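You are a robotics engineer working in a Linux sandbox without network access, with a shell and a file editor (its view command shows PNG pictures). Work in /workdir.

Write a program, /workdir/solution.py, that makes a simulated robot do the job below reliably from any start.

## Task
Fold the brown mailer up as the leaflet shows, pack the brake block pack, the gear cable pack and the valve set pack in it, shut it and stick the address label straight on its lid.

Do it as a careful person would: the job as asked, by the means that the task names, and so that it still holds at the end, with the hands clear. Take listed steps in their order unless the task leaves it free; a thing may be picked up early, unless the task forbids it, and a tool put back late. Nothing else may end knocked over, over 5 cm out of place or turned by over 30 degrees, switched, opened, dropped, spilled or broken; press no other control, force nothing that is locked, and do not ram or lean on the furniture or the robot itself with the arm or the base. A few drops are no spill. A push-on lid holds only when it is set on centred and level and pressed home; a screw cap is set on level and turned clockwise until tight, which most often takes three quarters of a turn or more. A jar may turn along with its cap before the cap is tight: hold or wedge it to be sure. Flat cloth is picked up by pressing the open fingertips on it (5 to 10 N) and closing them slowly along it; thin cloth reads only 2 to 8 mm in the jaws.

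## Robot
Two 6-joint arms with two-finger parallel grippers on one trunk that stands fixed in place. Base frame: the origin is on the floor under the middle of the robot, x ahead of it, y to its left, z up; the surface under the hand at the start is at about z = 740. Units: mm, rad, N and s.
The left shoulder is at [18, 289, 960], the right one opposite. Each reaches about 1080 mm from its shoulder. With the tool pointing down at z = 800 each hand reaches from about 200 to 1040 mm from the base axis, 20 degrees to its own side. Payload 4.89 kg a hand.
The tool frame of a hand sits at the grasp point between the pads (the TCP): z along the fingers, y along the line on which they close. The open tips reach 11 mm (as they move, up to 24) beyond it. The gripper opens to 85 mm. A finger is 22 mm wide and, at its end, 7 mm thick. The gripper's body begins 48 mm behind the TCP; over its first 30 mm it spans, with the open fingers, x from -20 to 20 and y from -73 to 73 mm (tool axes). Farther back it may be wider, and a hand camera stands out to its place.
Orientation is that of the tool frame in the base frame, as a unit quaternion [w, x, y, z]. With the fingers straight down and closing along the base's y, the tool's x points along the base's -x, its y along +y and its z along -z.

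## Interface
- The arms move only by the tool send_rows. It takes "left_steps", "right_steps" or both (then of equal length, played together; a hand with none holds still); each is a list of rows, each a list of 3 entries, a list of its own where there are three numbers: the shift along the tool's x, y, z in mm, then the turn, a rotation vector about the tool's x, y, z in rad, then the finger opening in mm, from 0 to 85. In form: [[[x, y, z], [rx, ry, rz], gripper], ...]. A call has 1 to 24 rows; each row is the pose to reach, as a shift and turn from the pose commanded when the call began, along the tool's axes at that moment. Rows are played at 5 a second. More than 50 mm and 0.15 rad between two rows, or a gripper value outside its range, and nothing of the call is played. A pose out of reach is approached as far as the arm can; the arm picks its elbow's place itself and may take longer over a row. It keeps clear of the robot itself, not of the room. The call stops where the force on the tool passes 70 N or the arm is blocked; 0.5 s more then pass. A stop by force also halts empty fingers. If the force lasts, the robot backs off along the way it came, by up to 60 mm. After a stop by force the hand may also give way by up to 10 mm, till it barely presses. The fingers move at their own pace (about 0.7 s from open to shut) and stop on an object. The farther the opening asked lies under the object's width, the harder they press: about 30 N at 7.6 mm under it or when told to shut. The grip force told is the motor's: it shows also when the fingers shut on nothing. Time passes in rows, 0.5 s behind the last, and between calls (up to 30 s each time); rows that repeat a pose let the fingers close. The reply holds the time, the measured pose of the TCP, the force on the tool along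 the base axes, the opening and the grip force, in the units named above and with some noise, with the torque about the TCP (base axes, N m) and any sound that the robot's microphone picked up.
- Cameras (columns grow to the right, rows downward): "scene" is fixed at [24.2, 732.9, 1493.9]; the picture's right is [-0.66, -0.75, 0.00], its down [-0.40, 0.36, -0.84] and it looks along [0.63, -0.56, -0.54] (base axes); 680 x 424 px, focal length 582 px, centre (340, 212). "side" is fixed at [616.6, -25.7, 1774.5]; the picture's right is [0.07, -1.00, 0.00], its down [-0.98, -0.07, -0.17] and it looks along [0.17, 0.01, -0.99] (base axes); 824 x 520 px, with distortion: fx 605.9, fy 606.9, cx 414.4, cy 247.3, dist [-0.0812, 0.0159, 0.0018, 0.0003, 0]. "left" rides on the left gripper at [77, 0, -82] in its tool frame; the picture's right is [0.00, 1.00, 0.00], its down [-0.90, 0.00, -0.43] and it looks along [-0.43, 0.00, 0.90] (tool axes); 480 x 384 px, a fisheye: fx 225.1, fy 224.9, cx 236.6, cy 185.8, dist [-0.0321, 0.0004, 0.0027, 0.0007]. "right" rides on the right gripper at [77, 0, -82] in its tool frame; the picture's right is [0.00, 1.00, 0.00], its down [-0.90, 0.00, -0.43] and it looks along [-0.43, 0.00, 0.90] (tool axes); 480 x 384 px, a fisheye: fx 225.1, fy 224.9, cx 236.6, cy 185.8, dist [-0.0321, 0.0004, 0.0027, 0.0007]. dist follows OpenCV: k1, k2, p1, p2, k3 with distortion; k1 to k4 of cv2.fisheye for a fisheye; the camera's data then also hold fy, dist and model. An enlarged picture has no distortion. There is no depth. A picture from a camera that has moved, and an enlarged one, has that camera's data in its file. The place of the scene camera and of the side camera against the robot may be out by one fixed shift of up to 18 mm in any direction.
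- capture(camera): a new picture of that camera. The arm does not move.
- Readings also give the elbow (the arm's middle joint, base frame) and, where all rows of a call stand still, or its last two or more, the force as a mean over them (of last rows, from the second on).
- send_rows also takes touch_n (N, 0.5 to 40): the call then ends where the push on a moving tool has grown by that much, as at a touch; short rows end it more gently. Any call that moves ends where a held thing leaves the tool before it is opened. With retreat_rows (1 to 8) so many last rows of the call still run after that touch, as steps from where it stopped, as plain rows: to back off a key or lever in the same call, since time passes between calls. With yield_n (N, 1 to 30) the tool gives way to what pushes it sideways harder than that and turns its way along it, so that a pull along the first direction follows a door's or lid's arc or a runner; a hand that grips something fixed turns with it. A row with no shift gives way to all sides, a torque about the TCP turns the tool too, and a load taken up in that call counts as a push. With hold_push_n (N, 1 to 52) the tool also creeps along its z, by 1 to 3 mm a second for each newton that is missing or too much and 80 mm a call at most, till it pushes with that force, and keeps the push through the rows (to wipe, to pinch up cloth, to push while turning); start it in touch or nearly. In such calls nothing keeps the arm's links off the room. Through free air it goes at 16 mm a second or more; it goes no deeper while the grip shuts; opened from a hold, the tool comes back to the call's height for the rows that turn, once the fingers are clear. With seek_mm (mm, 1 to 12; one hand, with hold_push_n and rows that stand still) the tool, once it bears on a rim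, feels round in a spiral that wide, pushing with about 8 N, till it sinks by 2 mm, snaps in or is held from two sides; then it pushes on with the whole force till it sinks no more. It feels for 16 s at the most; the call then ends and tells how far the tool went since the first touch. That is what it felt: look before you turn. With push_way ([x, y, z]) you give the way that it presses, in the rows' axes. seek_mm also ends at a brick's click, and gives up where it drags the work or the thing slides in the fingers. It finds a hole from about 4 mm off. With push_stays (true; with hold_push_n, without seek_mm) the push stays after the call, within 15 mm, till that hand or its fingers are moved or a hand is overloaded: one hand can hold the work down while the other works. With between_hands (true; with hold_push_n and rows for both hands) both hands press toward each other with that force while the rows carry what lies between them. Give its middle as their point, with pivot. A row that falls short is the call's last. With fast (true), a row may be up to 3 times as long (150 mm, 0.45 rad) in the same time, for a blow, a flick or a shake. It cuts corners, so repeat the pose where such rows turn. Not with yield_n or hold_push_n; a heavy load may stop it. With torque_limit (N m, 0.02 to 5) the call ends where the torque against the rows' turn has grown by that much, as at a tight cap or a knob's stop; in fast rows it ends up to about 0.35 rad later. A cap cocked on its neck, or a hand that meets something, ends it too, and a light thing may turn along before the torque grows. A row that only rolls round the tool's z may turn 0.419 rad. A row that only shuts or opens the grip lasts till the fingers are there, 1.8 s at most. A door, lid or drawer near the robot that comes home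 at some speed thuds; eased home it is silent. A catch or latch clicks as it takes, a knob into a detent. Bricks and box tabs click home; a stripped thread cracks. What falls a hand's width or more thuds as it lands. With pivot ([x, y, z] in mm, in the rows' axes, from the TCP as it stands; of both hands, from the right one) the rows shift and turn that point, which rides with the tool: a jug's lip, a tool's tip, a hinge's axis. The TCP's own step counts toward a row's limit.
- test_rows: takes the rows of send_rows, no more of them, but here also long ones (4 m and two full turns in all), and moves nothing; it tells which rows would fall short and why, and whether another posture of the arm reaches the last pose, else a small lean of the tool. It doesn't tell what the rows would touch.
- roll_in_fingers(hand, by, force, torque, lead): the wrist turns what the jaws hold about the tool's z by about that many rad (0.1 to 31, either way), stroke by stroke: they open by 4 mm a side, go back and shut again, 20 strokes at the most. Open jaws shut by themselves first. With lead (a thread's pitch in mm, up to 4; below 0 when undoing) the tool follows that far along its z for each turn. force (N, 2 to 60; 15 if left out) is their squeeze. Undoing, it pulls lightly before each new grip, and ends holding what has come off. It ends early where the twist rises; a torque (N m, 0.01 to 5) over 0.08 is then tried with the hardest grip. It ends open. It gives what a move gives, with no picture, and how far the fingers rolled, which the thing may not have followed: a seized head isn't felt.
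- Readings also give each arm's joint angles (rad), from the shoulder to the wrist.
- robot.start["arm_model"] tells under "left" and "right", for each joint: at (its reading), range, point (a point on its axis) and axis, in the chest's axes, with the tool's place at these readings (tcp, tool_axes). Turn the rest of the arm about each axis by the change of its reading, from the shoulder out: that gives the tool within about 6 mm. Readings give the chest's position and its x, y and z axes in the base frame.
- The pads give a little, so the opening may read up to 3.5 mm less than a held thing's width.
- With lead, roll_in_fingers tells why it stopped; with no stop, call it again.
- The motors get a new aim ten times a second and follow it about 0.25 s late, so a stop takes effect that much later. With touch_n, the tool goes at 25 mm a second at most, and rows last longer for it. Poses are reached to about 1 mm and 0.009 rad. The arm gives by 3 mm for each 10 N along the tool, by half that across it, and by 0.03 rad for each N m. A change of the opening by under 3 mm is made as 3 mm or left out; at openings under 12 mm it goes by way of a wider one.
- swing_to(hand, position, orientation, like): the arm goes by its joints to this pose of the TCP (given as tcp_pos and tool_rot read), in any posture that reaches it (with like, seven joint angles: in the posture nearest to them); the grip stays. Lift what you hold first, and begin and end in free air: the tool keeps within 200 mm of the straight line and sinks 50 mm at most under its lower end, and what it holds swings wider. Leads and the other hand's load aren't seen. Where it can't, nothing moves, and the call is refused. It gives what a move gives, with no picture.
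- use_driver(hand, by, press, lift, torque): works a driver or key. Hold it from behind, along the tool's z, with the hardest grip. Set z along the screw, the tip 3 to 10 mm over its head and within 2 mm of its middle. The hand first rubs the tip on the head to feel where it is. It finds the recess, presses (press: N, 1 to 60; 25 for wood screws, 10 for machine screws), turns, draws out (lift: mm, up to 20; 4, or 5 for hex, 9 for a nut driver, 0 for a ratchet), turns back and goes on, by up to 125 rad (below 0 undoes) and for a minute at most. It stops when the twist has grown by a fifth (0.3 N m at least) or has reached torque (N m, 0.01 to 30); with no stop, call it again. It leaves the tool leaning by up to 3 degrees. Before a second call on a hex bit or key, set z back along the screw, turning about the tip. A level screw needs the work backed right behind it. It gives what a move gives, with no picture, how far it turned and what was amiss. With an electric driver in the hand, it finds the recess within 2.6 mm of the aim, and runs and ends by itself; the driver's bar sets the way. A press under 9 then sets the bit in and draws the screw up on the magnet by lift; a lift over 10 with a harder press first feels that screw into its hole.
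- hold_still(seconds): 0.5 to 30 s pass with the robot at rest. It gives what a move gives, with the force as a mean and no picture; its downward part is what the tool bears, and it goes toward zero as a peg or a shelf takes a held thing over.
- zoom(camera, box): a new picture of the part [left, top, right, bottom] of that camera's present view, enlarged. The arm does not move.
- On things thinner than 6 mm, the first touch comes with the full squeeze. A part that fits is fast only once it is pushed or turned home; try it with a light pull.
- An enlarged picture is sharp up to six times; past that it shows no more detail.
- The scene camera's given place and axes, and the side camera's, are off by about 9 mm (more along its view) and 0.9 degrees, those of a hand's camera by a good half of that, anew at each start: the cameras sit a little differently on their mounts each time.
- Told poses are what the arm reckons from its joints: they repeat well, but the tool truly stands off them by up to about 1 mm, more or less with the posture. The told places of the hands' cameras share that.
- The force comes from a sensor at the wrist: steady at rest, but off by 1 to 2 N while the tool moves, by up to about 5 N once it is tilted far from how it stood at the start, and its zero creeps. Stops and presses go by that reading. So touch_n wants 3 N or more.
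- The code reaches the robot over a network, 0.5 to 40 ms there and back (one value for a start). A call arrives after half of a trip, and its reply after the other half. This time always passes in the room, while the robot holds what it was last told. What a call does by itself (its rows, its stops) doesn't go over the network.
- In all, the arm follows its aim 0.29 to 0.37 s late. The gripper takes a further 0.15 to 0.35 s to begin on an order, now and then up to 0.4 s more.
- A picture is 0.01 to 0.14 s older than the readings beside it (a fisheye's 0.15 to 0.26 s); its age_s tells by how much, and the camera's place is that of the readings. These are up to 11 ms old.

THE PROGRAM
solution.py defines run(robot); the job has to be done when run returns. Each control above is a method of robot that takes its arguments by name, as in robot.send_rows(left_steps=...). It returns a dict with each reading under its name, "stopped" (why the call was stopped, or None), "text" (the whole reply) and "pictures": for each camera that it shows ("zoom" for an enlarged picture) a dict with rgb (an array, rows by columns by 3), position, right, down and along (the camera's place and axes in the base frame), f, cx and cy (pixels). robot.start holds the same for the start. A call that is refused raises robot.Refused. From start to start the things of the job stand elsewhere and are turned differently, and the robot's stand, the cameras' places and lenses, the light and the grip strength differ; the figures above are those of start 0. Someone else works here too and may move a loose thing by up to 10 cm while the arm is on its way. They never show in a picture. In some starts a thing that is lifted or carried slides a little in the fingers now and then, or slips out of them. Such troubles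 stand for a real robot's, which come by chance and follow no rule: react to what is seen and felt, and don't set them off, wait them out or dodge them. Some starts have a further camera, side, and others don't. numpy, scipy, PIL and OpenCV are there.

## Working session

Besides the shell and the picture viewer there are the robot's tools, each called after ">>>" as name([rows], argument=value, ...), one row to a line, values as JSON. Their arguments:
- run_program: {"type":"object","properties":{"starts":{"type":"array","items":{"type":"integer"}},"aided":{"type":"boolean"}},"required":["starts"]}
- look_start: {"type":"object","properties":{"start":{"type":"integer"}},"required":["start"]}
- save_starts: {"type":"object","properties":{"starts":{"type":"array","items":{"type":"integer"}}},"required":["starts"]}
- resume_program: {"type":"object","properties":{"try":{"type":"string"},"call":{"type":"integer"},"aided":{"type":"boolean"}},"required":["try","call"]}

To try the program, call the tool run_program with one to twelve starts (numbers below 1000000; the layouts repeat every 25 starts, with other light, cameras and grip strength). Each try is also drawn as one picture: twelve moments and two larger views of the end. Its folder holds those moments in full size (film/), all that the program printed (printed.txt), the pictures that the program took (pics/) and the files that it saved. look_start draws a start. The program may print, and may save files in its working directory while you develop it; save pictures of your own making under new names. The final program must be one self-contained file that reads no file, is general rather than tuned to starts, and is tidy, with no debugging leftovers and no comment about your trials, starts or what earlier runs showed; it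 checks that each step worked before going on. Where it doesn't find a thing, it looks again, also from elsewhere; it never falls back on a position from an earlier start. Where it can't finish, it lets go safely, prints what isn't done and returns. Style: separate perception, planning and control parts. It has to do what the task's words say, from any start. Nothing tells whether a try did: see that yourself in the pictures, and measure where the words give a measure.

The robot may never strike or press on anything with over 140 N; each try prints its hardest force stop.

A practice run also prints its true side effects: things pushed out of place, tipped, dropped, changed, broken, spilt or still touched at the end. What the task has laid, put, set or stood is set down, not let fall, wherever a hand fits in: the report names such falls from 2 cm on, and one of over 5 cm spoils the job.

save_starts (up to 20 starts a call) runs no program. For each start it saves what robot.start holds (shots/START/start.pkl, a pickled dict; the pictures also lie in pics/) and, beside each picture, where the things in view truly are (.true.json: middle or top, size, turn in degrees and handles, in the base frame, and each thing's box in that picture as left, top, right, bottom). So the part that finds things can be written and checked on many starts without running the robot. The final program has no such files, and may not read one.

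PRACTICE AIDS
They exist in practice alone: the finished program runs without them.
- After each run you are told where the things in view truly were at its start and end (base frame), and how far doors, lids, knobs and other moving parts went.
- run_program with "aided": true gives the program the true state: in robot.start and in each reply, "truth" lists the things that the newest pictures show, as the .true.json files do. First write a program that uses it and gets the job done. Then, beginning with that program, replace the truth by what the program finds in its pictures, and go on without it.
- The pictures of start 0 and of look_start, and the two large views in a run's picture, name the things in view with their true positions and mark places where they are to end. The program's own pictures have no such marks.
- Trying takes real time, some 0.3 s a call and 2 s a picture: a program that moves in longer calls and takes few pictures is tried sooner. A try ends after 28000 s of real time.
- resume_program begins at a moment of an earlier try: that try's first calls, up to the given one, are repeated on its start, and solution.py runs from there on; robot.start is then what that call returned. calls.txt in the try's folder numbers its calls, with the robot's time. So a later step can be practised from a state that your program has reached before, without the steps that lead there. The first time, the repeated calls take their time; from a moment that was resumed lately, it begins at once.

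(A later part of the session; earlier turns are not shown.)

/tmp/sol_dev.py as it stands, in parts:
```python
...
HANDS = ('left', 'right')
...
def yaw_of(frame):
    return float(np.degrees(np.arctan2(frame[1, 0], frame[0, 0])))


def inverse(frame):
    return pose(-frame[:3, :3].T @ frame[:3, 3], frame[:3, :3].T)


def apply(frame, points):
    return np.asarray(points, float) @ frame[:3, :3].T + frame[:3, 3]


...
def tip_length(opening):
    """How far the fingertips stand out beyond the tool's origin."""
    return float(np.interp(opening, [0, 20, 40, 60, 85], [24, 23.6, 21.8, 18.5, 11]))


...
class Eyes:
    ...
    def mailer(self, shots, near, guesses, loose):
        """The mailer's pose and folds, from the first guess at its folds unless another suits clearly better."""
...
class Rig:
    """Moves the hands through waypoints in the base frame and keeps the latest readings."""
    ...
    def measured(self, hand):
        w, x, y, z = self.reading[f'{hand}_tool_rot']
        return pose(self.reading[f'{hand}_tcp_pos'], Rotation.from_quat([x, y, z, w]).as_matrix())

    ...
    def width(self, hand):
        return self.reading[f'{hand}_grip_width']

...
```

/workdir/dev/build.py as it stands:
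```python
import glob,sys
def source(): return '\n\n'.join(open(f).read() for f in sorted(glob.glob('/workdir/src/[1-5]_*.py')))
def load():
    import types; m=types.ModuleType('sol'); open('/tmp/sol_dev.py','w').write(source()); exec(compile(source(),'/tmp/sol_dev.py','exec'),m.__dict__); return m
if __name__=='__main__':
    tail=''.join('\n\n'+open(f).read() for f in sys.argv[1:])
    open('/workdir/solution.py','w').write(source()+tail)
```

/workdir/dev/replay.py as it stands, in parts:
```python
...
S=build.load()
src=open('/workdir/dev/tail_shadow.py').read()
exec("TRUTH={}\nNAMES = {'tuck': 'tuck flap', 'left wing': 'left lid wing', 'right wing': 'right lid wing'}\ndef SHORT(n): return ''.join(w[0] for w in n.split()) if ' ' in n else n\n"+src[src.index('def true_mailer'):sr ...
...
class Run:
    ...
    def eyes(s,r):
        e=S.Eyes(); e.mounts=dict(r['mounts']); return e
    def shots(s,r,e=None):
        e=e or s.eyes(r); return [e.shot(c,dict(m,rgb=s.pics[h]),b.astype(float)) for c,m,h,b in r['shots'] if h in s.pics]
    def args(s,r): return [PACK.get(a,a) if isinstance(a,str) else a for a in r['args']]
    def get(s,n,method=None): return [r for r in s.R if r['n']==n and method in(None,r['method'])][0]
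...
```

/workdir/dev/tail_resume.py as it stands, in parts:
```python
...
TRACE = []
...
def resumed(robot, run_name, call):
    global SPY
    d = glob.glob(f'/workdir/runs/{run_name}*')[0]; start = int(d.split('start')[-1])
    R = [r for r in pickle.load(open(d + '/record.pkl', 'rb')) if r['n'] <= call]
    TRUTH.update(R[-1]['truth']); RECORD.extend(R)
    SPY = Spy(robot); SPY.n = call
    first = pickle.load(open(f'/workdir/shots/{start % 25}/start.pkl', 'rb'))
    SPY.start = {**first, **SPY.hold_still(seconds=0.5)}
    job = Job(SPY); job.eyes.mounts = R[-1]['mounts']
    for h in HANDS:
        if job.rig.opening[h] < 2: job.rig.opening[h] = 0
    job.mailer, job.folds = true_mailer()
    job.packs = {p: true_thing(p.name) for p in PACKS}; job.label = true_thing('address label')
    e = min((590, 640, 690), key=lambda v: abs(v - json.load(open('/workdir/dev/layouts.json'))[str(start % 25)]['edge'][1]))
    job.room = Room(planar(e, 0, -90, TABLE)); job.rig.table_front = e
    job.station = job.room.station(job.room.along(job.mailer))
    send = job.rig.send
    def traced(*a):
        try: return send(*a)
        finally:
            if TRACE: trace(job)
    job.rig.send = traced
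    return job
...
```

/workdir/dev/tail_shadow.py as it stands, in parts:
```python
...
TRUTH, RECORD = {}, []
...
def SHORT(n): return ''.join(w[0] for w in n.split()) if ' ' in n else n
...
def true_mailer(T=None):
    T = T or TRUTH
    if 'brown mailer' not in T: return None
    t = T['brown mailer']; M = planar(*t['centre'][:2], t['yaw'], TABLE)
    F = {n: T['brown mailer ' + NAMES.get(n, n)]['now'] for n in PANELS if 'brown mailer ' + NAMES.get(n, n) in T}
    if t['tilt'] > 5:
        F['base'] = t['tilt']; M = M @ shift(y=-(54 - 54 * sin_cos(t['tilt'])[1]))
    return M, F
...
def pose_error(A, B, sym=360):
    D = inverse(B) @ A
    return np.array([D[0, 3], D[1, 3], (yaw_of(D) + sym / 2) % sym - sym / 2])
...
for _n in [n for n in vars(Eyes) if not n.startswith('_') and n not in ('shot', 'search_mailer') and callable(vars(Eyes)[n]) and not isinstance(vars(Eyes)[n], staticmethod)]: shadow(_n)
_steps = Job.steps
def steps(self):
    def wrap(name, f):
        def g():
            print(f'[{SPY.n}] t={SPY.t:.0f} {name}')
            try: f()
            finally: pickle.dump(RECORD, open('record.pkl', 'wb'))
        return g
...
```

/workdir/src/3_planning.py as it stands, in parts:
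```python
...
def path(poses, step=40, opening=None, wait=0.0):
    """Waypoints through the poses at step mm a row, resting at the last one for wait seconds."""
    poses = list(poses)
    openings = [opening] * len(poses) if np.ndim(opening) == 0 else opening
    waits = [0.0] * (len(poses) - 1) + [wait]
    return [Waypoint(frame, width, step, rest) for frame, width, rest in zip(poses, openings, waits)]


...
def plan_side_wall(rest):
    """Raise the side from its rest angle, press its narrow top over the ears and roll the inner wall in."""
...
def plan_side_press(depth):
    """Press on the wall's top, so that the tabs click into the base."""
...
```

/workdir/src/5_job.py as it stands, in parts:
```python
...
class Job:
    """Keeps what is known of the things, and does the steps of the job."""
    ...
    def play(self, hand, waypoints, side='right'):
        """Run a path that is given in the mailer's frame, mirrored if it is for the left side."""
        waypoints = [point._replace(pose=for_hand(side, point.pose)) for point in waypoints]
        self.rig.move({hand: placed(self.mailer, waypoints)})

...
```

>>> run_program(starts=[12,5,9,7], aided=true)

```text
start 12: the program ran to its end; ended at 347 s after 190 calls; force stops 0; side effects: none; picture: runs/077_start12/film.png
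truly, at the start (base frame, mm): brown mailer middle [869.0, 8.0, 741.0], turned 67.0 degrees; brake block pack middle [756.0, -323.0, 749.0], turned -103.0 degrees; brown mailer inside top [865.0, 9.0, 743.0], turned 67.0 degrees; gear cable pack middle [922.0, -305.0, 748.0], turned 122.0 degrees; valve set pack middle [1005.0, -124.0, 748.0], turned 116.0 degrees; address label middle [781.0, 348.0, 800.0], turned -98.0 degrees; brown mailer tuck flap middle [645.0, 105.0, 741.0], turned to -0.0 degrees (shut 90.0, open 0.0); brown mailer right lid wing middle [758.0, 169.0, 741.0], turned to 0.0 degrees (shut 90.0, open 0.0); brown mailer lid middle [717.0, 73.0, 741.0], turned to -0.0 degrees (shut 90.0, open 0.0); label stand middle [812.0, 344.0, 770.0], turned -98.0 degrees; brown mailer right back ear middle [839.0, 145.0, 741.0], turned to 0.0 degrees (shut 90.0, open 0.0); brown mailer back wall middle [792.0, 41.0, 741.0], turned to -0.0 degrees (shut 90.0, open 0.0); brown mailer left lid wing middle [675.0, -21.0, 741.0], turned to 0.0 degrees (shut 90.0, open 0.0); brown mailer left inner wall middle [794.0, -165.0, 741.0], turned to 0.0 degrees (shut 90.0, open 0.0); brown mailer left wall top middle [807.0, -135.0, 741.0], turned to 0.0 degrees (shut 90.0, open 0.0); brown mailer left back ear middle [748.0, -64.0, 741.0], turned to 0.0 degrees (shut 90.0, open 0.0)
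truly, at the end (base frame, mm): brown mailer middle [718.0, -45.0, 764.0], turned -91.0 degrees; brake block pack middle [772.0, -400.0, 749.0], turned -103.0 degrees; brown mailer inside top [722.0, -45.0, 764.0], turned -91.0 degrees; gear cable pack middle [899.0, -334.0, 748.0], turned 164.0 degrees; valve set pack middle [993.0, -288.0, 748.0], turned 116.0 degrees; address label middle [781.0, 348.0, 800.0], turned -98.0 degrees; brown mailer left front ear middle [666.0, 65.0, 818.0], turned to -39.5 degrees (shut 90.0, open 0.0); brown mailer right front ear middle [663.0, -152.0, 818.0], turned to -39.5 degrees (shut 90.0, open 0.0); brown mailer left inner wall middle [721.0, 144.0, 764.0], turned to 0.2 degrees (shut 90.0, open 0.0); brown mailer right inner wall middle [715.0, -233.0, 764.0], turned to 0.0 degrees (shut 90.0, open 0.0); brown mailer left wall top middle [721.0, 111.0, 764.0], turned to -0.0 degrees (shut 90.0, open 0.0); brown mailer right wall top middle [715.0, -200.0, 764.0], turned to 0.1 degrees (shut 90.0, open 0.0); brown mailer left outer wall middle [720.0, 78.0, 764.0], turned to 0.3 degrees (shut 90.0, open 0.0); brown mailer right outer wall middle [716.0, -168.0, 764.0], turned to 0.1 degrees (shut 90.0, open 0.0); brown mailer right back ear middle [793.0, -159.0, 742.0], turned to 0.2 degrees (shut 90.0, open 0.0); label stand middle [812.0, 344.0, 770.0], turned -98.0 degrees
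truly, parts that move: brown mailer tuck flap turns from 90 (shut) to 0 (open) degrees: -0 at the start, -0 to 0.2 on the way, 0.2 at the end; brown mailer right lid wing turns from 90 (shut) to 0 (open) degrees: 0 at the start, 0 to 0.3 on the way, 0.3 at the end; brown mailer lid turns from 90 (shut) to 0 (open) degrees: -0 at the start, -0.1 to 0.5 on the way, -0.1 at the end; brown mailer right back ear turns from 90 (shut) to 0 (open) degrees: 0 at the start, 0 to 0.3 on the way, 0.2 at the end; brown mailer back wall turns from 90 (shut) to 0 (open) degrees: -0 at the start, -0 to 59.5 on the way, 24 at the end; brown mailer left lid wing turns from 90 (shut) to 0 (open) degrees: 0 at the start, 0 to 0.6 on the way, 0.1 at the end; brown mailer left inner wall turns from 90 (shut) to 0 (open) degrees: 0 at the start, -0.1 to 0.2 on the way, 0.2 at the end; brown mailer left wall top turns from 90 (shut) to 0 (open) degrees: 0 at the start, -0.2 to 0.6 on the way, -0 at the end
[0] t=0 find the things
[36] t=67 bring the mailer to the edge of the table
[124] t=203 fold the front wall
  [137] mailer  (-0.1 0.4 -0.3)  | true bw=27 
  [152] BAD mailer  (0.3 -0.5 -0.4) fw=91/139 | true fw=139 lfe=-40 rfe=-40 
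Stopped: the mailer does not stay where it is put. Not done: fold the front wall, fold the back wall, fold the ears, fold the side walls, put the packs in, fold the wings and the tuck, shut the lid, stick the label on.
[190] t=347 end

start 5: the program ran to its end; ended at 677 s after 303 calls; force stops 0; side effects: none; picture: runs/077_start5/film.png
truly, at the start (base frame, mm): brown mailer middle [709.0, 27.0, 741.0], turned -100.0 degrees; brake block pack middle [703.0, -271.0, 749.0], turned -157.0 degrees; brown mailer inside top [713.0, 27.0, 743.0], turned -100.0 degrees; gear cable pack middle [833.0, -318.0, 748.0], turned -115.0 degrees; valve set pack middle [857.0, -177.0, 748.0], turned -11.0 degrees; address label middle [660.0, 330.0, 800.0], turned -100.0 degrees; brown mailer left front ear middle [647.0, 153.0, 741.0], turned to -0.0 degrees (shut 90.0, open 0.0); brown mailer front wall middle [627.0, 41.0, 741.0], turned to 0.0 degrees (shut 90.0, open 0.0); brown mailer right inner wall middle [678.0, -158.0, 741.0], turned to 0.0 degrees (shut 90.0, open 0.0); brown mailer right wall top middle [683.0, -126.0, 741.0], turned to 0.0 degrees (shut 90.0, open 0.0); brown mailer left outer wall middle [729.0, 149.0, 741.0], turned to -0.0 degrees (shut 90.0, open 0.0); brown mailer left wall top middle [735.0, 181.0, 741.0], turned to 0.0 degrees (shut 90.0, open 0.0); brown mailer right front ear middle [609.0, -71.0, 741.0], turned to -0.0 degrees (shut 90.0, open 0.0); brown mailer right outer wall middle [689.0, -94.0, 741.0], turned to -0.0 degrees (shut 90.0, open 0.0); brown mailer left inner wall middle [740.0, 213.0, 741.0], turned to 0.0 degrees (shut 90.0, open 0.0); label stand middle [691.0, 325.0, 770.0], turned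 -100.0 degrees
truly, at the end (base frame, mm): brown mailer middle [624.0, -63.0, 741.0], turned -90.0 degrees; brake block pack middle [698.0, -357.0, 749.0], turned -157.0 degrees; brown mailer inside top [628.0, -63.0, 743.0], turned -90.0 degrees; gear cable pack middle [833.0, -318.0, 748.0], turned -115.0 degrees; valve set pack middle [743.0, -292.0, 748.0], turned -11.0 degrees; address label middle [660.0, 330.0, 800.0], turned -100.0 degrees; brown mailer right wall top middle [623.0, -193.0, 791.0], turned to 36.1 degrees (shut 90.0, open 0.0); brown mailer right inner wall middle [623.0, -166.0, 806.0], turned to 70.0 degrees (shut 90.0, open 0.0); brown mailer right lid wing middle [707.0, -167.0, 849.0], turned to 1.1 degrees (shut 90.0, open 0.0); brown mailer left lid wing middle [708.0, 41.0, 848.0], turned to 0.1 degrees (shut 90.0, open 0.0); brown mailer left inner wall middle [624.0, 125.0, 742.0], turned to 0.3 degrees (shut 90.0, open 0.0); brown mailer left wall top middle [624.0, 93.0, 742.0], turned to -0.4 degrees (shut 90.0, open 0.0); brown mailer right outer wall middle [623.0, -174.0, 765.0], turned to 51.7 degrees (shut 90.0, open 0.0); brown mailer left front ear middle [594.0, 28.0, 769.0], turned to 88.6 degrees (shut 90.0, open 0.0); brown mailer right front ear middle [594.0, -153.0, 769.0], turned to 88.9 degrees (shut 90.0, open 0.0); brown mailer right back ear middle [658.0, -156.0, 773.0], turned to 81.5 degrees (shut 90.0, open 0.0)
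truly, parts that move: brown mailer left front ear turns from 90 (shut) to 0 (open) degrees: -0 at the start, -75.3 to 156.7 on the way, 88.6 at the end; brown mailer front wall turns from 90 (shut) to 0 (open) degrees: 0 at the start, 0 to 160.1 on the way, 91.4 at the end; brown mailer right inner wall turns from 90 (shut) to 0 (open) degrees: 0 at the start, 0 to 118.2 on the way, 70 at the end; brown mailer right wall top turns from 90 (shut) to 0 (open) degrees: 0 at the start, 0 to 76 on the way, 36.1 at the end; brown mailer left outer wall turns from 90 (shut) to 0 (open) degrees: -0 at the start, -0 to 1.2 on the way, 0.1 at the end; brown mailer left wall top turns from 90 (shut) to 0 (open) degrees: 0 at the start, -0.7 to 0.2 on the way, -0.4 at the end; brown mailer right front ear turns from 90 (shut) to 0 (open) degrees: -0 at the start, -75.3 to 157.1 on the way, 88.9 at the end; brown mailer right outer wall turns from 90 (shut) to 0 (open) degrees: -0 at the start, -0 to 90.4 on the way, 51.7 at the end
[0] t=0 find the things
[36] t=59 bring the mailer to the edge of the table
[111] t=151 fold the front wall
  [125] mailer  (-0.5 -0.1 0.3)  | true bw=27 
  [139] mailer  (-0.3 -0.5 0.5)  | true fw=92 lfe=-41 rfe=-41 
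[139] t=219 fold the back wall
  [152] mailer  (-0.1 -0.5 0.5)  | true bw=40 
  [177] mailer  (0.1 -1.2 -0.2)  | true bw=82 lid=-14 lbe=-4 rbe=-4 
[177] t=326 fold the ears
  [193] mailer  (0.0 -0.9 -0.1) rfe=82/89 | true rfe=89 rbe=82 
  [209] mailer  (-0.7 -0.8 -0.1) rfe=82/89 lfe=82/89 | true lfe=89 lbe=81 
[209] t=416 fold the side walls
  [233] mailer  (0.2 -0.8 -0.3) fw=83/92 rfe=82/89 lfe=82/89 | true bw=81 fw=92 row=30 
  [250] mailer  (0.3 -0.9 0.5) fw=81/91 rfe=82/89 lfe=82/89 | true rfe=89 rbe=82 row=51 rwt=39 riw=62 
  [267] mailer  (-0.6 -0.4 0.3) fw=80/91 rfe=83/89 lfe=82/89 | true rfe=89 rbe=82 row=51 rwt=37 riw=67 
  [284] mailer  (0.2 -0.1 -0.1) fw=81/91 rfe=83/89 lfe=82/89 | true rfe=89 rbe=82 row=52 rwt=36 riw=69 
  [301] mailer  (-0.4 -0.8 -0.0) fw=80/91 rfe=83/89 lfe=82/89 | true rfe=89 rbe=82 row=52 rwt=36 riw=70 
Stopped: the right outer wall stands at 52 degrees. Not done: fold the side walls, put the packs in, fold the wings and the tuck, shut the lid, stick the label on.
[303] t=677 end

start 9: the program ran to its end; ended at 695 s after 286 calls; force stops 0; side effects: none; picture: runs/077_start9/film.png
truly, at the start (base frame, mm): brown mailer middle [823.0, -62.0, 741.0], turned 43.0 degrees; brake block pack middle [675.0, -411.0, 749.0], turned 109.0 degrees; brown mailer inside top [820.0, -59.0, 743.0], turned 43.0 degrees; gear cable pack middle [856.0, -453.0, 748.0], turned 120.0 degrees; valve set pack middle [779.0, -285.0, 748.0], turned 165.0 degrees; address label middle [783.0, 275.0, 800.0], turned -90.0 degrees; brown mailer tuck flap middle [657.0, 117.0, 741.0], turned to -0.0 degrees (shut 90.0, open 0.0); brown mailer left inner wall middle [685.0, -190.0, 741.0], turned to 0.0 degrees (shut 90.0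, open 0.0); brown mailer left lid wing middle [634.0, -11.0, 741.0], turned to 0.0 degrees (shut 90.0, open 0.0); brown mailer lid middle [711.0, 59.0, 741.0], turned to -0.0 degrees (shut 90.0, open 0.0); brown mailer left front ear middle [795.0, -200.0, 741.0], turned to -0.0 degrees (shut 90.0, open 0.0); brown mailer left wall top middle [709.0, -168.0, 741.0], turned to 0.0 degrees (shut 90.0, open 0.0); brown mailer left outer wall middle [733.0, -146.0, 741.0], turned to -0.0 degrees (shut 90.0, open 0.0); brown mailer right lid wing middle [786.0, 130.0, 741.0], turned to 0.0 degrees (shut 90.0, open 0.0); label stand middle [815.0, 275.0, 770.0], turned -90.0 degrees; brown mailer back wall middle [766.0, -1.0, 741.0], turned to -0.0 degrees (shut 90.0, open 0.0)
truly, at the end (base frame, mm): brown mailer middle [624.0, -73.0, 741.0], turned -90.0 degrees; brake block pack middle [675.0, -411.0, 749.0], turned 109.0 degrees; brown mailer inside top [628.0, -73.0, 743.0], turned -90.0 degrees; gear cable pack middle [856.0, -453.0, 748.0], turned 120.0 degrees; valve set pack middle [773.0, -298.0, 748.0], turned 173.0 degrees; address label middle [783.0, 275.0, 800.0], turned -90.0 degrees; brown mailer right inner wall middle [625.0, -207.0, 797.0], turned to 29.3 degrees (shut 90.0, open 0.0); brown mailer right wall top middle [625.0, -221.0, 768.0], turned to 65.7 degrees (shut 90.0, open 0.0); brown mailer left lid wing middle [708.0, 31.0, 848.0], turned to 0.1 degrees (shut 90.0, open 0.0); brown mailer right lid wing middle [709.0, -176.0, 848.0], turned to 1.1 degrees (shut 90.0, open 0.0); brown mailer left inner wall middle [622.0, 115.0, 742.0], turned to 0.3 degrees (shut 90.0, open 0.0); brown mailer left wall top middle [623.0, 83.0, 742.0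], turned to -0.4 degrees (shut 90.0, open 0.0); brown mailer right front ear middle [590.0, -164.0, 773.0], turned to 87.6 degrees (shut 90.0, open 0.0); brown mailer left front ear middle [589.0, 18.0, 773.0], turned to 87.9 degrees (shut 90.0, open 0.0); brown mailer right outer wall middle [625.0, -194.0, 753.0], turned to 22.9 degrees (shut 90.0, open 0.0); brown mailer left back ear middle [658.0, 20.0, 773.0], turned to 83.0 degrees (shut 90.0, open 0.0)
truly, parts that move: brown mailer tuck flap turns from 90 (shut) to 0 (open) degrees: -0 at the start, -4.6 to 0.2 on the way, -1.1 at the end; brown mailer left inner wall turns from 90 (shut) to 0 (open) degrees: 0 at the start, 0 to 0.9 on the way, 0.3 at the end; brown mailer left lid wing turns from 90 (shut) to 0 (open) degrees: 0 at the start, 0 to 0.2 on the way, 0.1 at the end; brown mailer lid turns from 90 (shut) to 0 (open) degrees: -0 at the start, -38.6 to 7.6 on the way, -16.7 at the end; brown mailer left front ear turns from 90 (shut) to 0 (open) degrees: -0 at the start, -76.2 to 155.2 on the way, 87.9 at the end; brown mailer left wall top turns from 90 (shut) to 0 (open) degrees: 0 at the start, -0.8 to 0 on the way, -0.4 at the end; brown mailer left outer wall turns from 90 (shut) to 0 (open) degrees: -0 at the start, -0.1 to 1 on the way, 0.1 at the end; brown mailer right lid wing turns from 90 (shut) to 0 (open) degrees: 0 at the start, 0 to 2.9 on the way, 1.1 at the end
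[0] t=0 find the things
[36] t=59 bring the mailer to the edge of the table
[92] t=160 fold the front wall
  [106] mailer  (-0.4 1.2 -0.0)  | true bw=28 
  [120] mailer  (-0.2 0.4 0.5)  | true fw=92 lfe=-41 rfe=-41 
[120] t=230 fold the back wall
  [133] mailer  (-0.4 0.6 0.4)  | true bw=40 
  [158] mailer  (-0.0 0.0 0.6)  | true bw=86 lid=-17 lbe=-17 rbe=-17 
[158] t=337 fold the ears
  [174] mailer  (-0.3 0.9 0.3)  | true rfe=88 rbe=84 
  [190] mailer  (-0.7 -0.2 0.3) lfe=82/88 | true lfe=88 lbe=83 
[190] t=427 fold the side walls
  [205] mailer  (-0.3 -0.1 0.0) fw=82/92 lfe=82/88 | true bw=86 fw=92 row=30 
  [222] BAD mailer  (-0.5 1.0 0.1) fw=81/91 rwt=22/46 riw=54/29 lfe=82/88 | true rfe=88 rbe=84 row=41 rwt=46 riw=29 
  [250] BAD mailer  (-1.2 0.4 0.4) fw=91/82 rwt=32/58 riw=55/29 | true rfe=88 rbe=84 row=25 rwt=58 riw=29 
  [267] BAD mailer  (-0.3 0.8 0.5) rwt=33/63 riw=59/29 | true rfe=88 rbe=84 row=23 rwt=63 riw=29 
  [284] mailer  (-0.7 0.3 0.6)  | true rfe=88 rbe=84 row=23 rwt=66 riw=29 
Stopped: the right outer wall stands at 23 degrees. Not done: fold the side walls, put the packs in, fold the wings and the tuck, shut the lid, stick the label on.
[286] t=695 end

start 7: the program ran to its end; ended at 947 s after 400 calls; force stops 0; side effects: none; picture: runs/077_start7/film.png
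truly, at the start (base frame, mm): brown mailer middle [741.0, 47.0, 741.0], turned -101.0 degrees; brake block pack middle [1019.0, -172.0, 749.0], turned 82.0 degrees; brown mailer inside top [745.0, 47.0, 743.0], turned -101.0 degrees; gear cable pack middle [835.0, -184.0, 748.0], turned 175.0 degrees; valve set pack middle [828.0, -316.0, 748.0], turned 113.0 degrees; address label middle [877.0, 320.0, 800.0], turned -129.0 degrees; brown mailer left front ear middle [682.0, 175.0, 741.0], turned to -0.0 degrees (shut 90.0, open 0.0); brown mailer left wall top middle [770.0, 200.0, 741.0], turned to 0.0 degrees (shut 90.0, open 0.0); brown mailer left outer wall middle [764.0, 168.0, 741.0], turned to -0.0 degrees (shut 90.0, open 0.0); brown mailer left inner wall middle [777.0, 232.0, 741.0], turned to 0.0 degrees (shut 90.0, open 0.0); brown mailer left back ear middle [843.0, 143.0, 741.0], turned to 0.0 degrees (shut 90.0, open 0.0); brown mailer front wall middle [659.0, 63.0, 741.0], turned to -0.0 degrees (shut 90.0, open 0.0); label stand middle [902.0, 300.0, 770.0], turned -129.0 degrees; brown mailer back wall middle [823.0, 32.0, 741.0], turned to -0.0 degrees (shut 90.0, open 0.0); brown mailer left lid wing middle [923.0, 118.0, 741.0], turned to 0.0 degrees (shut 90.0, open 0.0); brown mailer right front ear middle [639.0, -49.0, 741.0], turned to -0.0 degrees (shut 90.0, open 0.0)
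truly, at the end (base frame, mm): brown mailer middle [705.0, 62.0, 741.0], turned -91.0 degrees; brake block pack middle [709.0, 107.0, 752.0], turned 0.0 degrees; brown mailer inside top [709.0, 62.0, 743.0], turned -91.0 degrees; gear cable pack middle [711.0, 17.0, 751.0], turned 180.0 degrees; valve set pack middle [712.0, 65.0, 751.0], turned 179.0 degrees; address label middle [705.0, 44.0, 800.0], turned -92.0 degrees; brown mailer right wall top middle [704.0, -28.0, 801.0], turned to 87.7 degrees (shut 90.0, open 0.0); brown mailer left wall top middle [707.0, 152.0, 801.0], turned to 89.3 degrees (shut 90.0, open 0.0); brown mailer right outer wall middle [704.0, -31.0, 771.0], turned to 89.5 degrees (shut 90.0, open 0.0); brown mailer left outer wall middle [707.0, 156.0, 771.0], turned to 89.5 degrees (shut 90.0, open 0.0); brown mailer right front ear middle [673.0, -27.0, 770.0], turned to 89.5 degrees (shut 90.0, open 0.0); brown mailer left front ear middle [676.0, 153.0, 770.0], turned to 89.5 degrees (shut 90.0, open 0.0); brown mailer right lid wing middle [705.0, -20.0, 777.0], turned to 89.0 degrees (shut 90.0, open 0.0); brown mailer right inner wall middle [704.0, -24.0, 772.0], turned to 91.6 degrees (shut 90.0, open 0.0); brown mailer left lid wing middle [707.0, 144.0, 777.0], turned to 89.8 degrees (shut 90.0, open 0.0); brown mailer left inner wall middle [707.0, 149.0, 772.0], turned to 90.0 degrees (shut 90.0, open 0.0)
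truly, parts that move: brown mailer left front ear turns from 90 (shut) to 0 (open) degrees: -0 at the start, -74.5 to 157.3 on the way, 89.5 at the end; brown mailer left wall top turns from 90 (shut) to 0 (open) degrees: 0 at the start, -0.7 to 99.5 on the way, 89.3 at the end; brown mailer left outer wall turns from 90 (shut) to 0 (open) degrees: -0 at the start, -0.1 to 90.4 on the way, 89.5 at the end; brown mailer left inner wall turns from 90 (shut) to 0 (open) degrees: 0 at the start, 0 to 108.7 on the way, 90 at the end; brown mailer left back ear turns from 90 (shut) to 0 (open) degrees: 0 at the start, -28.1 to 146.7 on the way, 89.5 at the end; brown mailer front wall turns from 90 (shut) to 0 (open) degrees: -0 at the start, -0 to 159.9 on the way, 89.3 at the end; brown mailer back wall turns from 90 (shut) to 0 (open) degrees: -0 at the start, -0 to 148.8 on the way, 91 at the end; brown mailer left lid wing turns from 90 (shut) to 0 (open) degrees: 0 at the start, 0 to 158.2 on the way, 89.8 at the end
[0] t=0 find the things
[36] t=63 bring the mailer to the edge of the table
[43] t=76 fold the front wall
  [56] mailer  (0.2 0.6 -0.2)  | true bw=28 
  [70] mailer  (0.2 0.3 -0.0)  | true fw=92 lfe=-40 rfe=-40 
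[70] t=145 fold the back wall
  [83] mailer  (0.7 -0.3 0.4)  | true bw=40 
  [107] mailer  (-0.1 -0.1 -0.3)  | true bw=85 lid=-16 lbe=-13 rbe=-13 
[107] t=252 fold the ears
  [123] mailer  (0.8 0.0 0.5) fw=89/82 | true rfe=87 rbe=84 
  [139] mailer  (0.3 -0.3 0.4) lfe=81/89 | true lfe=89 lbe=83 
[139] t=344 fold the side walls
  [154] mailer  (0.3 0.3 0.0) fw=84/92 lfe=81/89 | true bw=85 fw=92 row=29 
  [170] mailer  (0.4 0.1 -0.1) fw=85/91 lfe=81/89 | true rfe=90 rbe=90 row=90 rwt=84 riw=96 
  [193] mailer  (0.3 -0.5 -0.1) lfe=81/89 | true bw=88 fw=91 low=30 
  [210] mailer  (1.6 0.1 0.0)  | true lfe=90 lbe=90 low=90 lwt=89 liw=90 
[210] t=531 put the packs in
[295] t=670 fold the wings and the tuck
  [308] mailer  (0.9 0.5 -0.1)  | true lid=-0 
  [320] mailer  (1.0 -0.4 -0.1)  | true rw=89 
  [332] mailer  (0.6 0.6 0.0)  | true lw=90 
  [348] mailer  (1.5 0.7 0.2)  | true lid=21 tuck=46 
[348] t=816 shut the lid
  [364] mailer  (1.8 0.3 0.3) lid=83/91 | true lid=91 tuck=88 
  [380] mailer  (1.1 0.6 0.1)  | true lid=92 tuck=88 
[380] t=900 stick the label on
  [398] mailer  (1.1 0.4 0.1)  | true lid=92 
The mailer is folded, packed, shut and labelled.
[400] t=947 end
```

```bash
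cd /workdir; python3 - <<'E'
s=open('dev/tail_shadow.py').read()
s=s.replace("_steps = Job.steps\n",'''LOG = []
_send = Rig.send
def send(self, *a):
    try: return _send(self, *a)
    finally:
        import inspect
        tag = '/'.join([f.function for f in inspect.stack(0)[2:6] if f.function not in ('run', 'play', 'action', '<lambda>', 'work', 'move', 'traced', 'g')][:2])
        LOG.append(dict(n=SPY.n, t=SPY.t, tag=tag, truth=dict(TRUTH), stop=self.reading['stopped'], hands={h: (self.measured(h), self.aim[h], self.reading[h + '_contact_force'], self.width(h)) for h in HANDS}))
Rig.send = send
_steps = Job.steps
''')
s=s.replace("finally: pickle.dump(RECORD, open('record.pkl', 'wb'))","finally: pickle.dump(RECORD, open('record.pkl', 'wb')); pickle.dump(LOG, open('log.pkl', 'wb'))")
open('dev/tail_shadow.py','w').write(s)
open('dev/tr.py','w').write('''"""python3 dev/tr.py run first last hands names...  (names: fw bw lid row rwt ..., or packs/label)"""
import sys; sys.path.insert(0,'/workdir/dev')
from replay import *
d=glob.glob(f'/workdir/runs/{sys.argv[1]}*')[0]; a,b=map(int,sys.argv[2:4]); H=[h for h in S.HANDS if h[0] in sys.argv[4]]; N=sys.argv[5:]
for r in pickle.load(open(d+'/log.pkl','rb')):
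    if not a<=r['n']<=b: continue
    M,F=S.true_mailer(r['truth']); F={S.SHORT(k):v for k,v in F.items()}; o=[]
    for h in H:
        T,A,f,w=r['hands'][h]; tip=lambda T:np.round(S.apply(S.inverse(M)@T,(0,0,S.tip_length(w)))).astype(int).tolist()
        o.append(f"{h[0]}{tip(T)}F{np.round(M[:3,:3].T@f).astype(int).tolist()}w{w:.0f}".replace(' ',''))
    for n in N:
        t=[x for k,x in r['truth'].items() if k.startswith(n)] if n in('brake','gear','valve','address') else None
        o.append(f"{n[:3]}={np.round(S.apply(S.inverse(M),t[0]['centre'])).astype(int).tolist()}y{t[0]['yaw']-S.yaw_of(M):.0f}t{t[0]['tilt']:.0f}".replace(' ','') if t else f'{n}={F.get(n,0):.0f}')
    print(r['n'],f"{r['t']:.0f}",r['tag'][:18],*o,np.round([*M[:2,3],S.yaw_of(M)]).astype(int).tolist(),(r['stop'] or '')[:30])
''')
E
sed -n 205,222p runs/077_start9/calls.txt | tr '\n' ';'; cat > /tmp/t.py <<'E'
def run(robot):
    job=resumed(robot,'077_start9',211)
    job.mailer=MAILER
    W=plan_side_wall(ROW)
    job.play('right',W[:24]); job.rig.ROWS_A_CALL=12
    TRACE[:]=['right outer wall','right wall top','right inner wall','right front ear','right back ear','front wall','back wall']
    job.play('right',W[24:])
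    job.rig.ROWS_A_CALL=24
    job.play('right',plan_side_press(7)); print(job.rig.heard)
E
cat > dev/at.py <<'E'
import sys; sys.path.insert(0,'/workdir/dev')
from replay import *
run=Run(sys.argv[1]); r=run.get(int(sys.argv[2]),'mailer'); e=run.eyes(r); M,F=e.mailer(run.shots(r,e),*run.args(r)); print({S.SHORT(k):round(v) for k,v in F.items()},M[:2,3],S.yaw_of(M),S.pose_error(M,S.true_mailer(r['truth'])[0]))
s=open('/tmp/t.py').read().replace('MAILER','np.array(%s); job.folds=%s'%(M.tolist(),{k:float(v) for k,v in F.items()})).replace('ROW)','job.folds["right outer wall"])')
open('/tmp/t.py','w').write(s)
E
python3 dev/at.py 077_start9 211; python3 dev/build.py dev/tail_shadow.py dev/tail_resume.py /tmp/t.py
```

```text
205 467.6 s capture;206 470.1 s send_rows;207 474.0 s send_rows;208 475.5 s send_rows;209 476.5 s send_rows;210 477.5 s hold_still;211 477.6 s capture;212 483.4 s send_rows;213 488.9 s send_rows;214 494.3 s send_rows;215 499.8 s send_rows;216 505.2 s send_rows;217 509.7 s send_rows;218 514.4 s send_rows;219 518.0 s send_rows;220 519.0 s hold_still;221 519.0 s capture;222 519.0 s capture;{'base': 0, 'bw': 84, 'fw': 81, 'lfe': 82, 'rfe': 82, 'lid': -14, 'lbe': 86, 'rbe': 86, 'row': 30} [625.1  -68.34] -88.0570269233546 [-0.65  0.13 -0.06]
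```

>>> resume_program(try="077_start9", call=211, aided=true)

```text
start 9: the program ran to its end; ended at 515 s after 11 calls; force stops 0; side effects: order box is still touched; picture: runs/078_start9/film.png
truly, at the start (base frame, mm): brown mailer middle [823.0, -62.0, 741.0], turned 43.0 degrees; brake block pack middle [675.0, -411.0, 749.0], turned 109.0 degrees; brown mailer inside top [820.0, -59.0, 743.0], turned 43.0 degrees; gear cable pack middle [856.0, -453.0, 748.0], turned 120.0 degrees; valve set pack middle [779.0, -285.0, 748.0], turned 165.0 degrees; address label middle [783.0, 275.0, 800.0], turned -90.0 degrees; brown mailer tuck flap middle [657.0, 117.0, 741.0], turned to -0.0 degrees (shut 90.0, open 0.0); brown mailer left inner wall middle [685.0, -190.0, 741.0], turned to 0.0 degrees (shut 90.0, open 0.0); brown mailer left lid wing middle [634.0, -11.0, 741.0], turned to 0.0 degrees (shut 90.0, open 0.0); brown mailer lid middle [711.0, 59.0, 741.0], turned to -0.0 degrees (shut 90.0, open 0.0); brown mailer left front ear middle [795.0, -200.0, 741.0], turned to -0.0 degrees (shut 90.0, open 0.0); brown mailer left wall top middle [709.0, -168.0, 741.0], turned to 0.0 degrees (shut 90.0, open 0.0); brown mailer left outer wall middle [733.0, -146.0, 741.0], turned to -0.0 degrees (shut 90.0, open 0.0); brown mailer right lid wing middle [786.0, 130.0, 741.0], turned to 0.0 degrees (shut 90.0, open 0.0); label stand middle [815.0, 275.0, 770.0], turned -90.0 degrees; brown mailer back wall middle [766.0, -1.0, 741.0], turned to -0.0 degrees (shut 90.0, open 0.0)
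truly, at the end (base frame, mm): brown mailer middle [627.0, -82.0, 741.0], turned -88.0 degrees; brake block pack middle [675.0, -411.0, 749.0], turned 109.0 degrees; brown mailer inside top [631.0, -82.0, 743.0], turned -88.0 degrees; gear cable pack middle [856.0, -453.0, 748.0], turned 120.0 degrees; valve set pack middle [773.0, -298.0, 748.0], turned 173.0 degrees; address label middle [783.0, 275.0, 800.0], turned -90.0 degrees; brown mailer left front ear middle [594.0, 8.0, 769.0], turned to 87.9 degrees (shut 90.0, open 0.0); brown mailer left back ear middle [656.0, 12.0, 771.0], turned to 83.1 degrees (shut 90.0, open 0.0); brown mailer right inner wall middle [632.0, -194.0, 817.0], turned to 26.8 degrees (shut 90.0, open 0.0); brown mailer left outer wall middle [622.0, 41.0, 742.0], turned to 0.6 degrees (shut 90.0, open 0.0); brown mailer front wall middle [574.0, -84.0, 771.0], turned to 91.2 degrees (shut 90.0, open 0.0); brown mailer back wall middle [683.0, -79.0, 771.0], turned to 85.9 degrees (shut 90.0, open 0.0); brown mailer right lid wing middle [708.0, -182.0, 850.0], turned to 1.3 degrees (shut 90.0, open 0.0); brown mailer right wall top middle [632.0, -212.0, 791.0], turned to 49.9 degrees (shut 90.0, open 0.0); brown mailer left wall top middle [621.0, 74.0, 742.0], turned to -0.4 degrees (shut 90.0, open 0.0); brown mailer right back ear middle [663.0, -173.0, 771.0], turned to 84.1 degrees (shut 90.0, open 0.0)
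truly, parts that move: brown mailer tuck flap turns from 90 (shut) to 0 (open) degrees: -0 at the start, -4.6 to 0.2 on the way, -1.2 at the end; brown mailer left inner wall turns from 90 (shut) to 0 (open) degrees: 0 at the start, 0 to 0.9 on the way, 0.3 at the end; brown mailer left lid wing turns from 90 (shut) to 0 (open) degrees: 0 at the start, 0 to 0.2 on the way, 0.1 at the end; brown mailer lid turns from 90 (shut) to 0 (open) degrees: -0 at the start, -38.6 to 7.6 on the way, -16.6 at the end; brown mailer left front ear turns from 90 (shut) to 0 (open) degrees: -0 at the start, -76.2 to 155.2 on the way, 87.9 at the end; brown mailer left wall top turns from 90 (shut) to 0 (open) degrees: 0 at the start, -0.8 to 0 on the way, -0.4 at the end; brown mailer left outer wall turns from 90 (shut) to 0 (open) degrees: -0 at the start, -0.1 to 1 on the way, 0.6 at the end; brown mailer right lid wing turns from 90 (shut) to 0 (open) degrees: 0 at the start, 0 to 2.9 on the way, 1.3 at the end
   215 r[91,-1,68]F[1,0,2]w44 [626.0, -70.0] -88.0 row=90 rwt=56 riw=12 rfe=90 rbe=90 fw=92 bw=84
   216 r[83,-1,57]F[-8,-5,28]w48 [626.0, -70.0] -88.0 row=90 rwt=73 riw=20 rfe=90 rbe=89 fw=92 bw=84
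   217 r[87,-2,37]F[-2,0,6]w50 [626.0, -70.0] -88.0 row=77 rwt=82 riw=19 rfe=89 rbe=87 fw=92 bw=84
   218 r[85,-1,25]F[1,-1,5]w50 [626.0, -70.0] -88.0 row=85 rwt=87 riw=25 rfe=89 rbe=90 fw=91 bw=85
   219 r[89,-1,20]F[-6,0,4]w51 [627.0, -80.0] -88.0 row=84 rwt=85 riw=33 rfe=89 rbe=89 fw=91 bw=86
   220 r[98,-1,22]F[-8,-2,14]w52 [627.0, -83.0] -88.0 row=84 rwt=80 riw=42 rfe=89 rbe=89 fw=91 bw=86
   221 r[81,-1,74]F[1,0,0]w44 [627.0, -82.0] -88.0 row=81 rwt=65 riw=22 rfe=89 rbe=88 fw=91 bw=85
   222 r[74,-1,108]F[0,0,0]w0 [627.0, -82.0] -88.0 row=81 rwt=50 riw=27 rfe=89 rbe=84 fw=91 bw=86
```

```bash
cd /workdir; wc src/*; ls; ls dev
```

```text
  274  1535 11489 src/1_geometry.py
  353  2167 18061 src/2_perception.py
  670  4189 31901 src/3_planning.py
  160   840  8007 src/4_control.py
  546  2664 26790 src/5_job.py
 2003 11395 96248 total
dev
geom_truth.py
pics
runs
shots
solution.py
src
start0
survey.py
__pycache__
at.py
base.py
build.py
dry.py
ed.py
guard.pkl
handview.py
kin.py
layouts.json
layouts.py
model.py
mont.py
outline.py
replay.py
st.py
t1.py
t10.py
t2.py
t3.py
t4.py
t5.py
t6.py
t7.py
t8.py
t9.py
tail_resume.py
tail_shadow.py
topview.py
tr.py
xp.py
```

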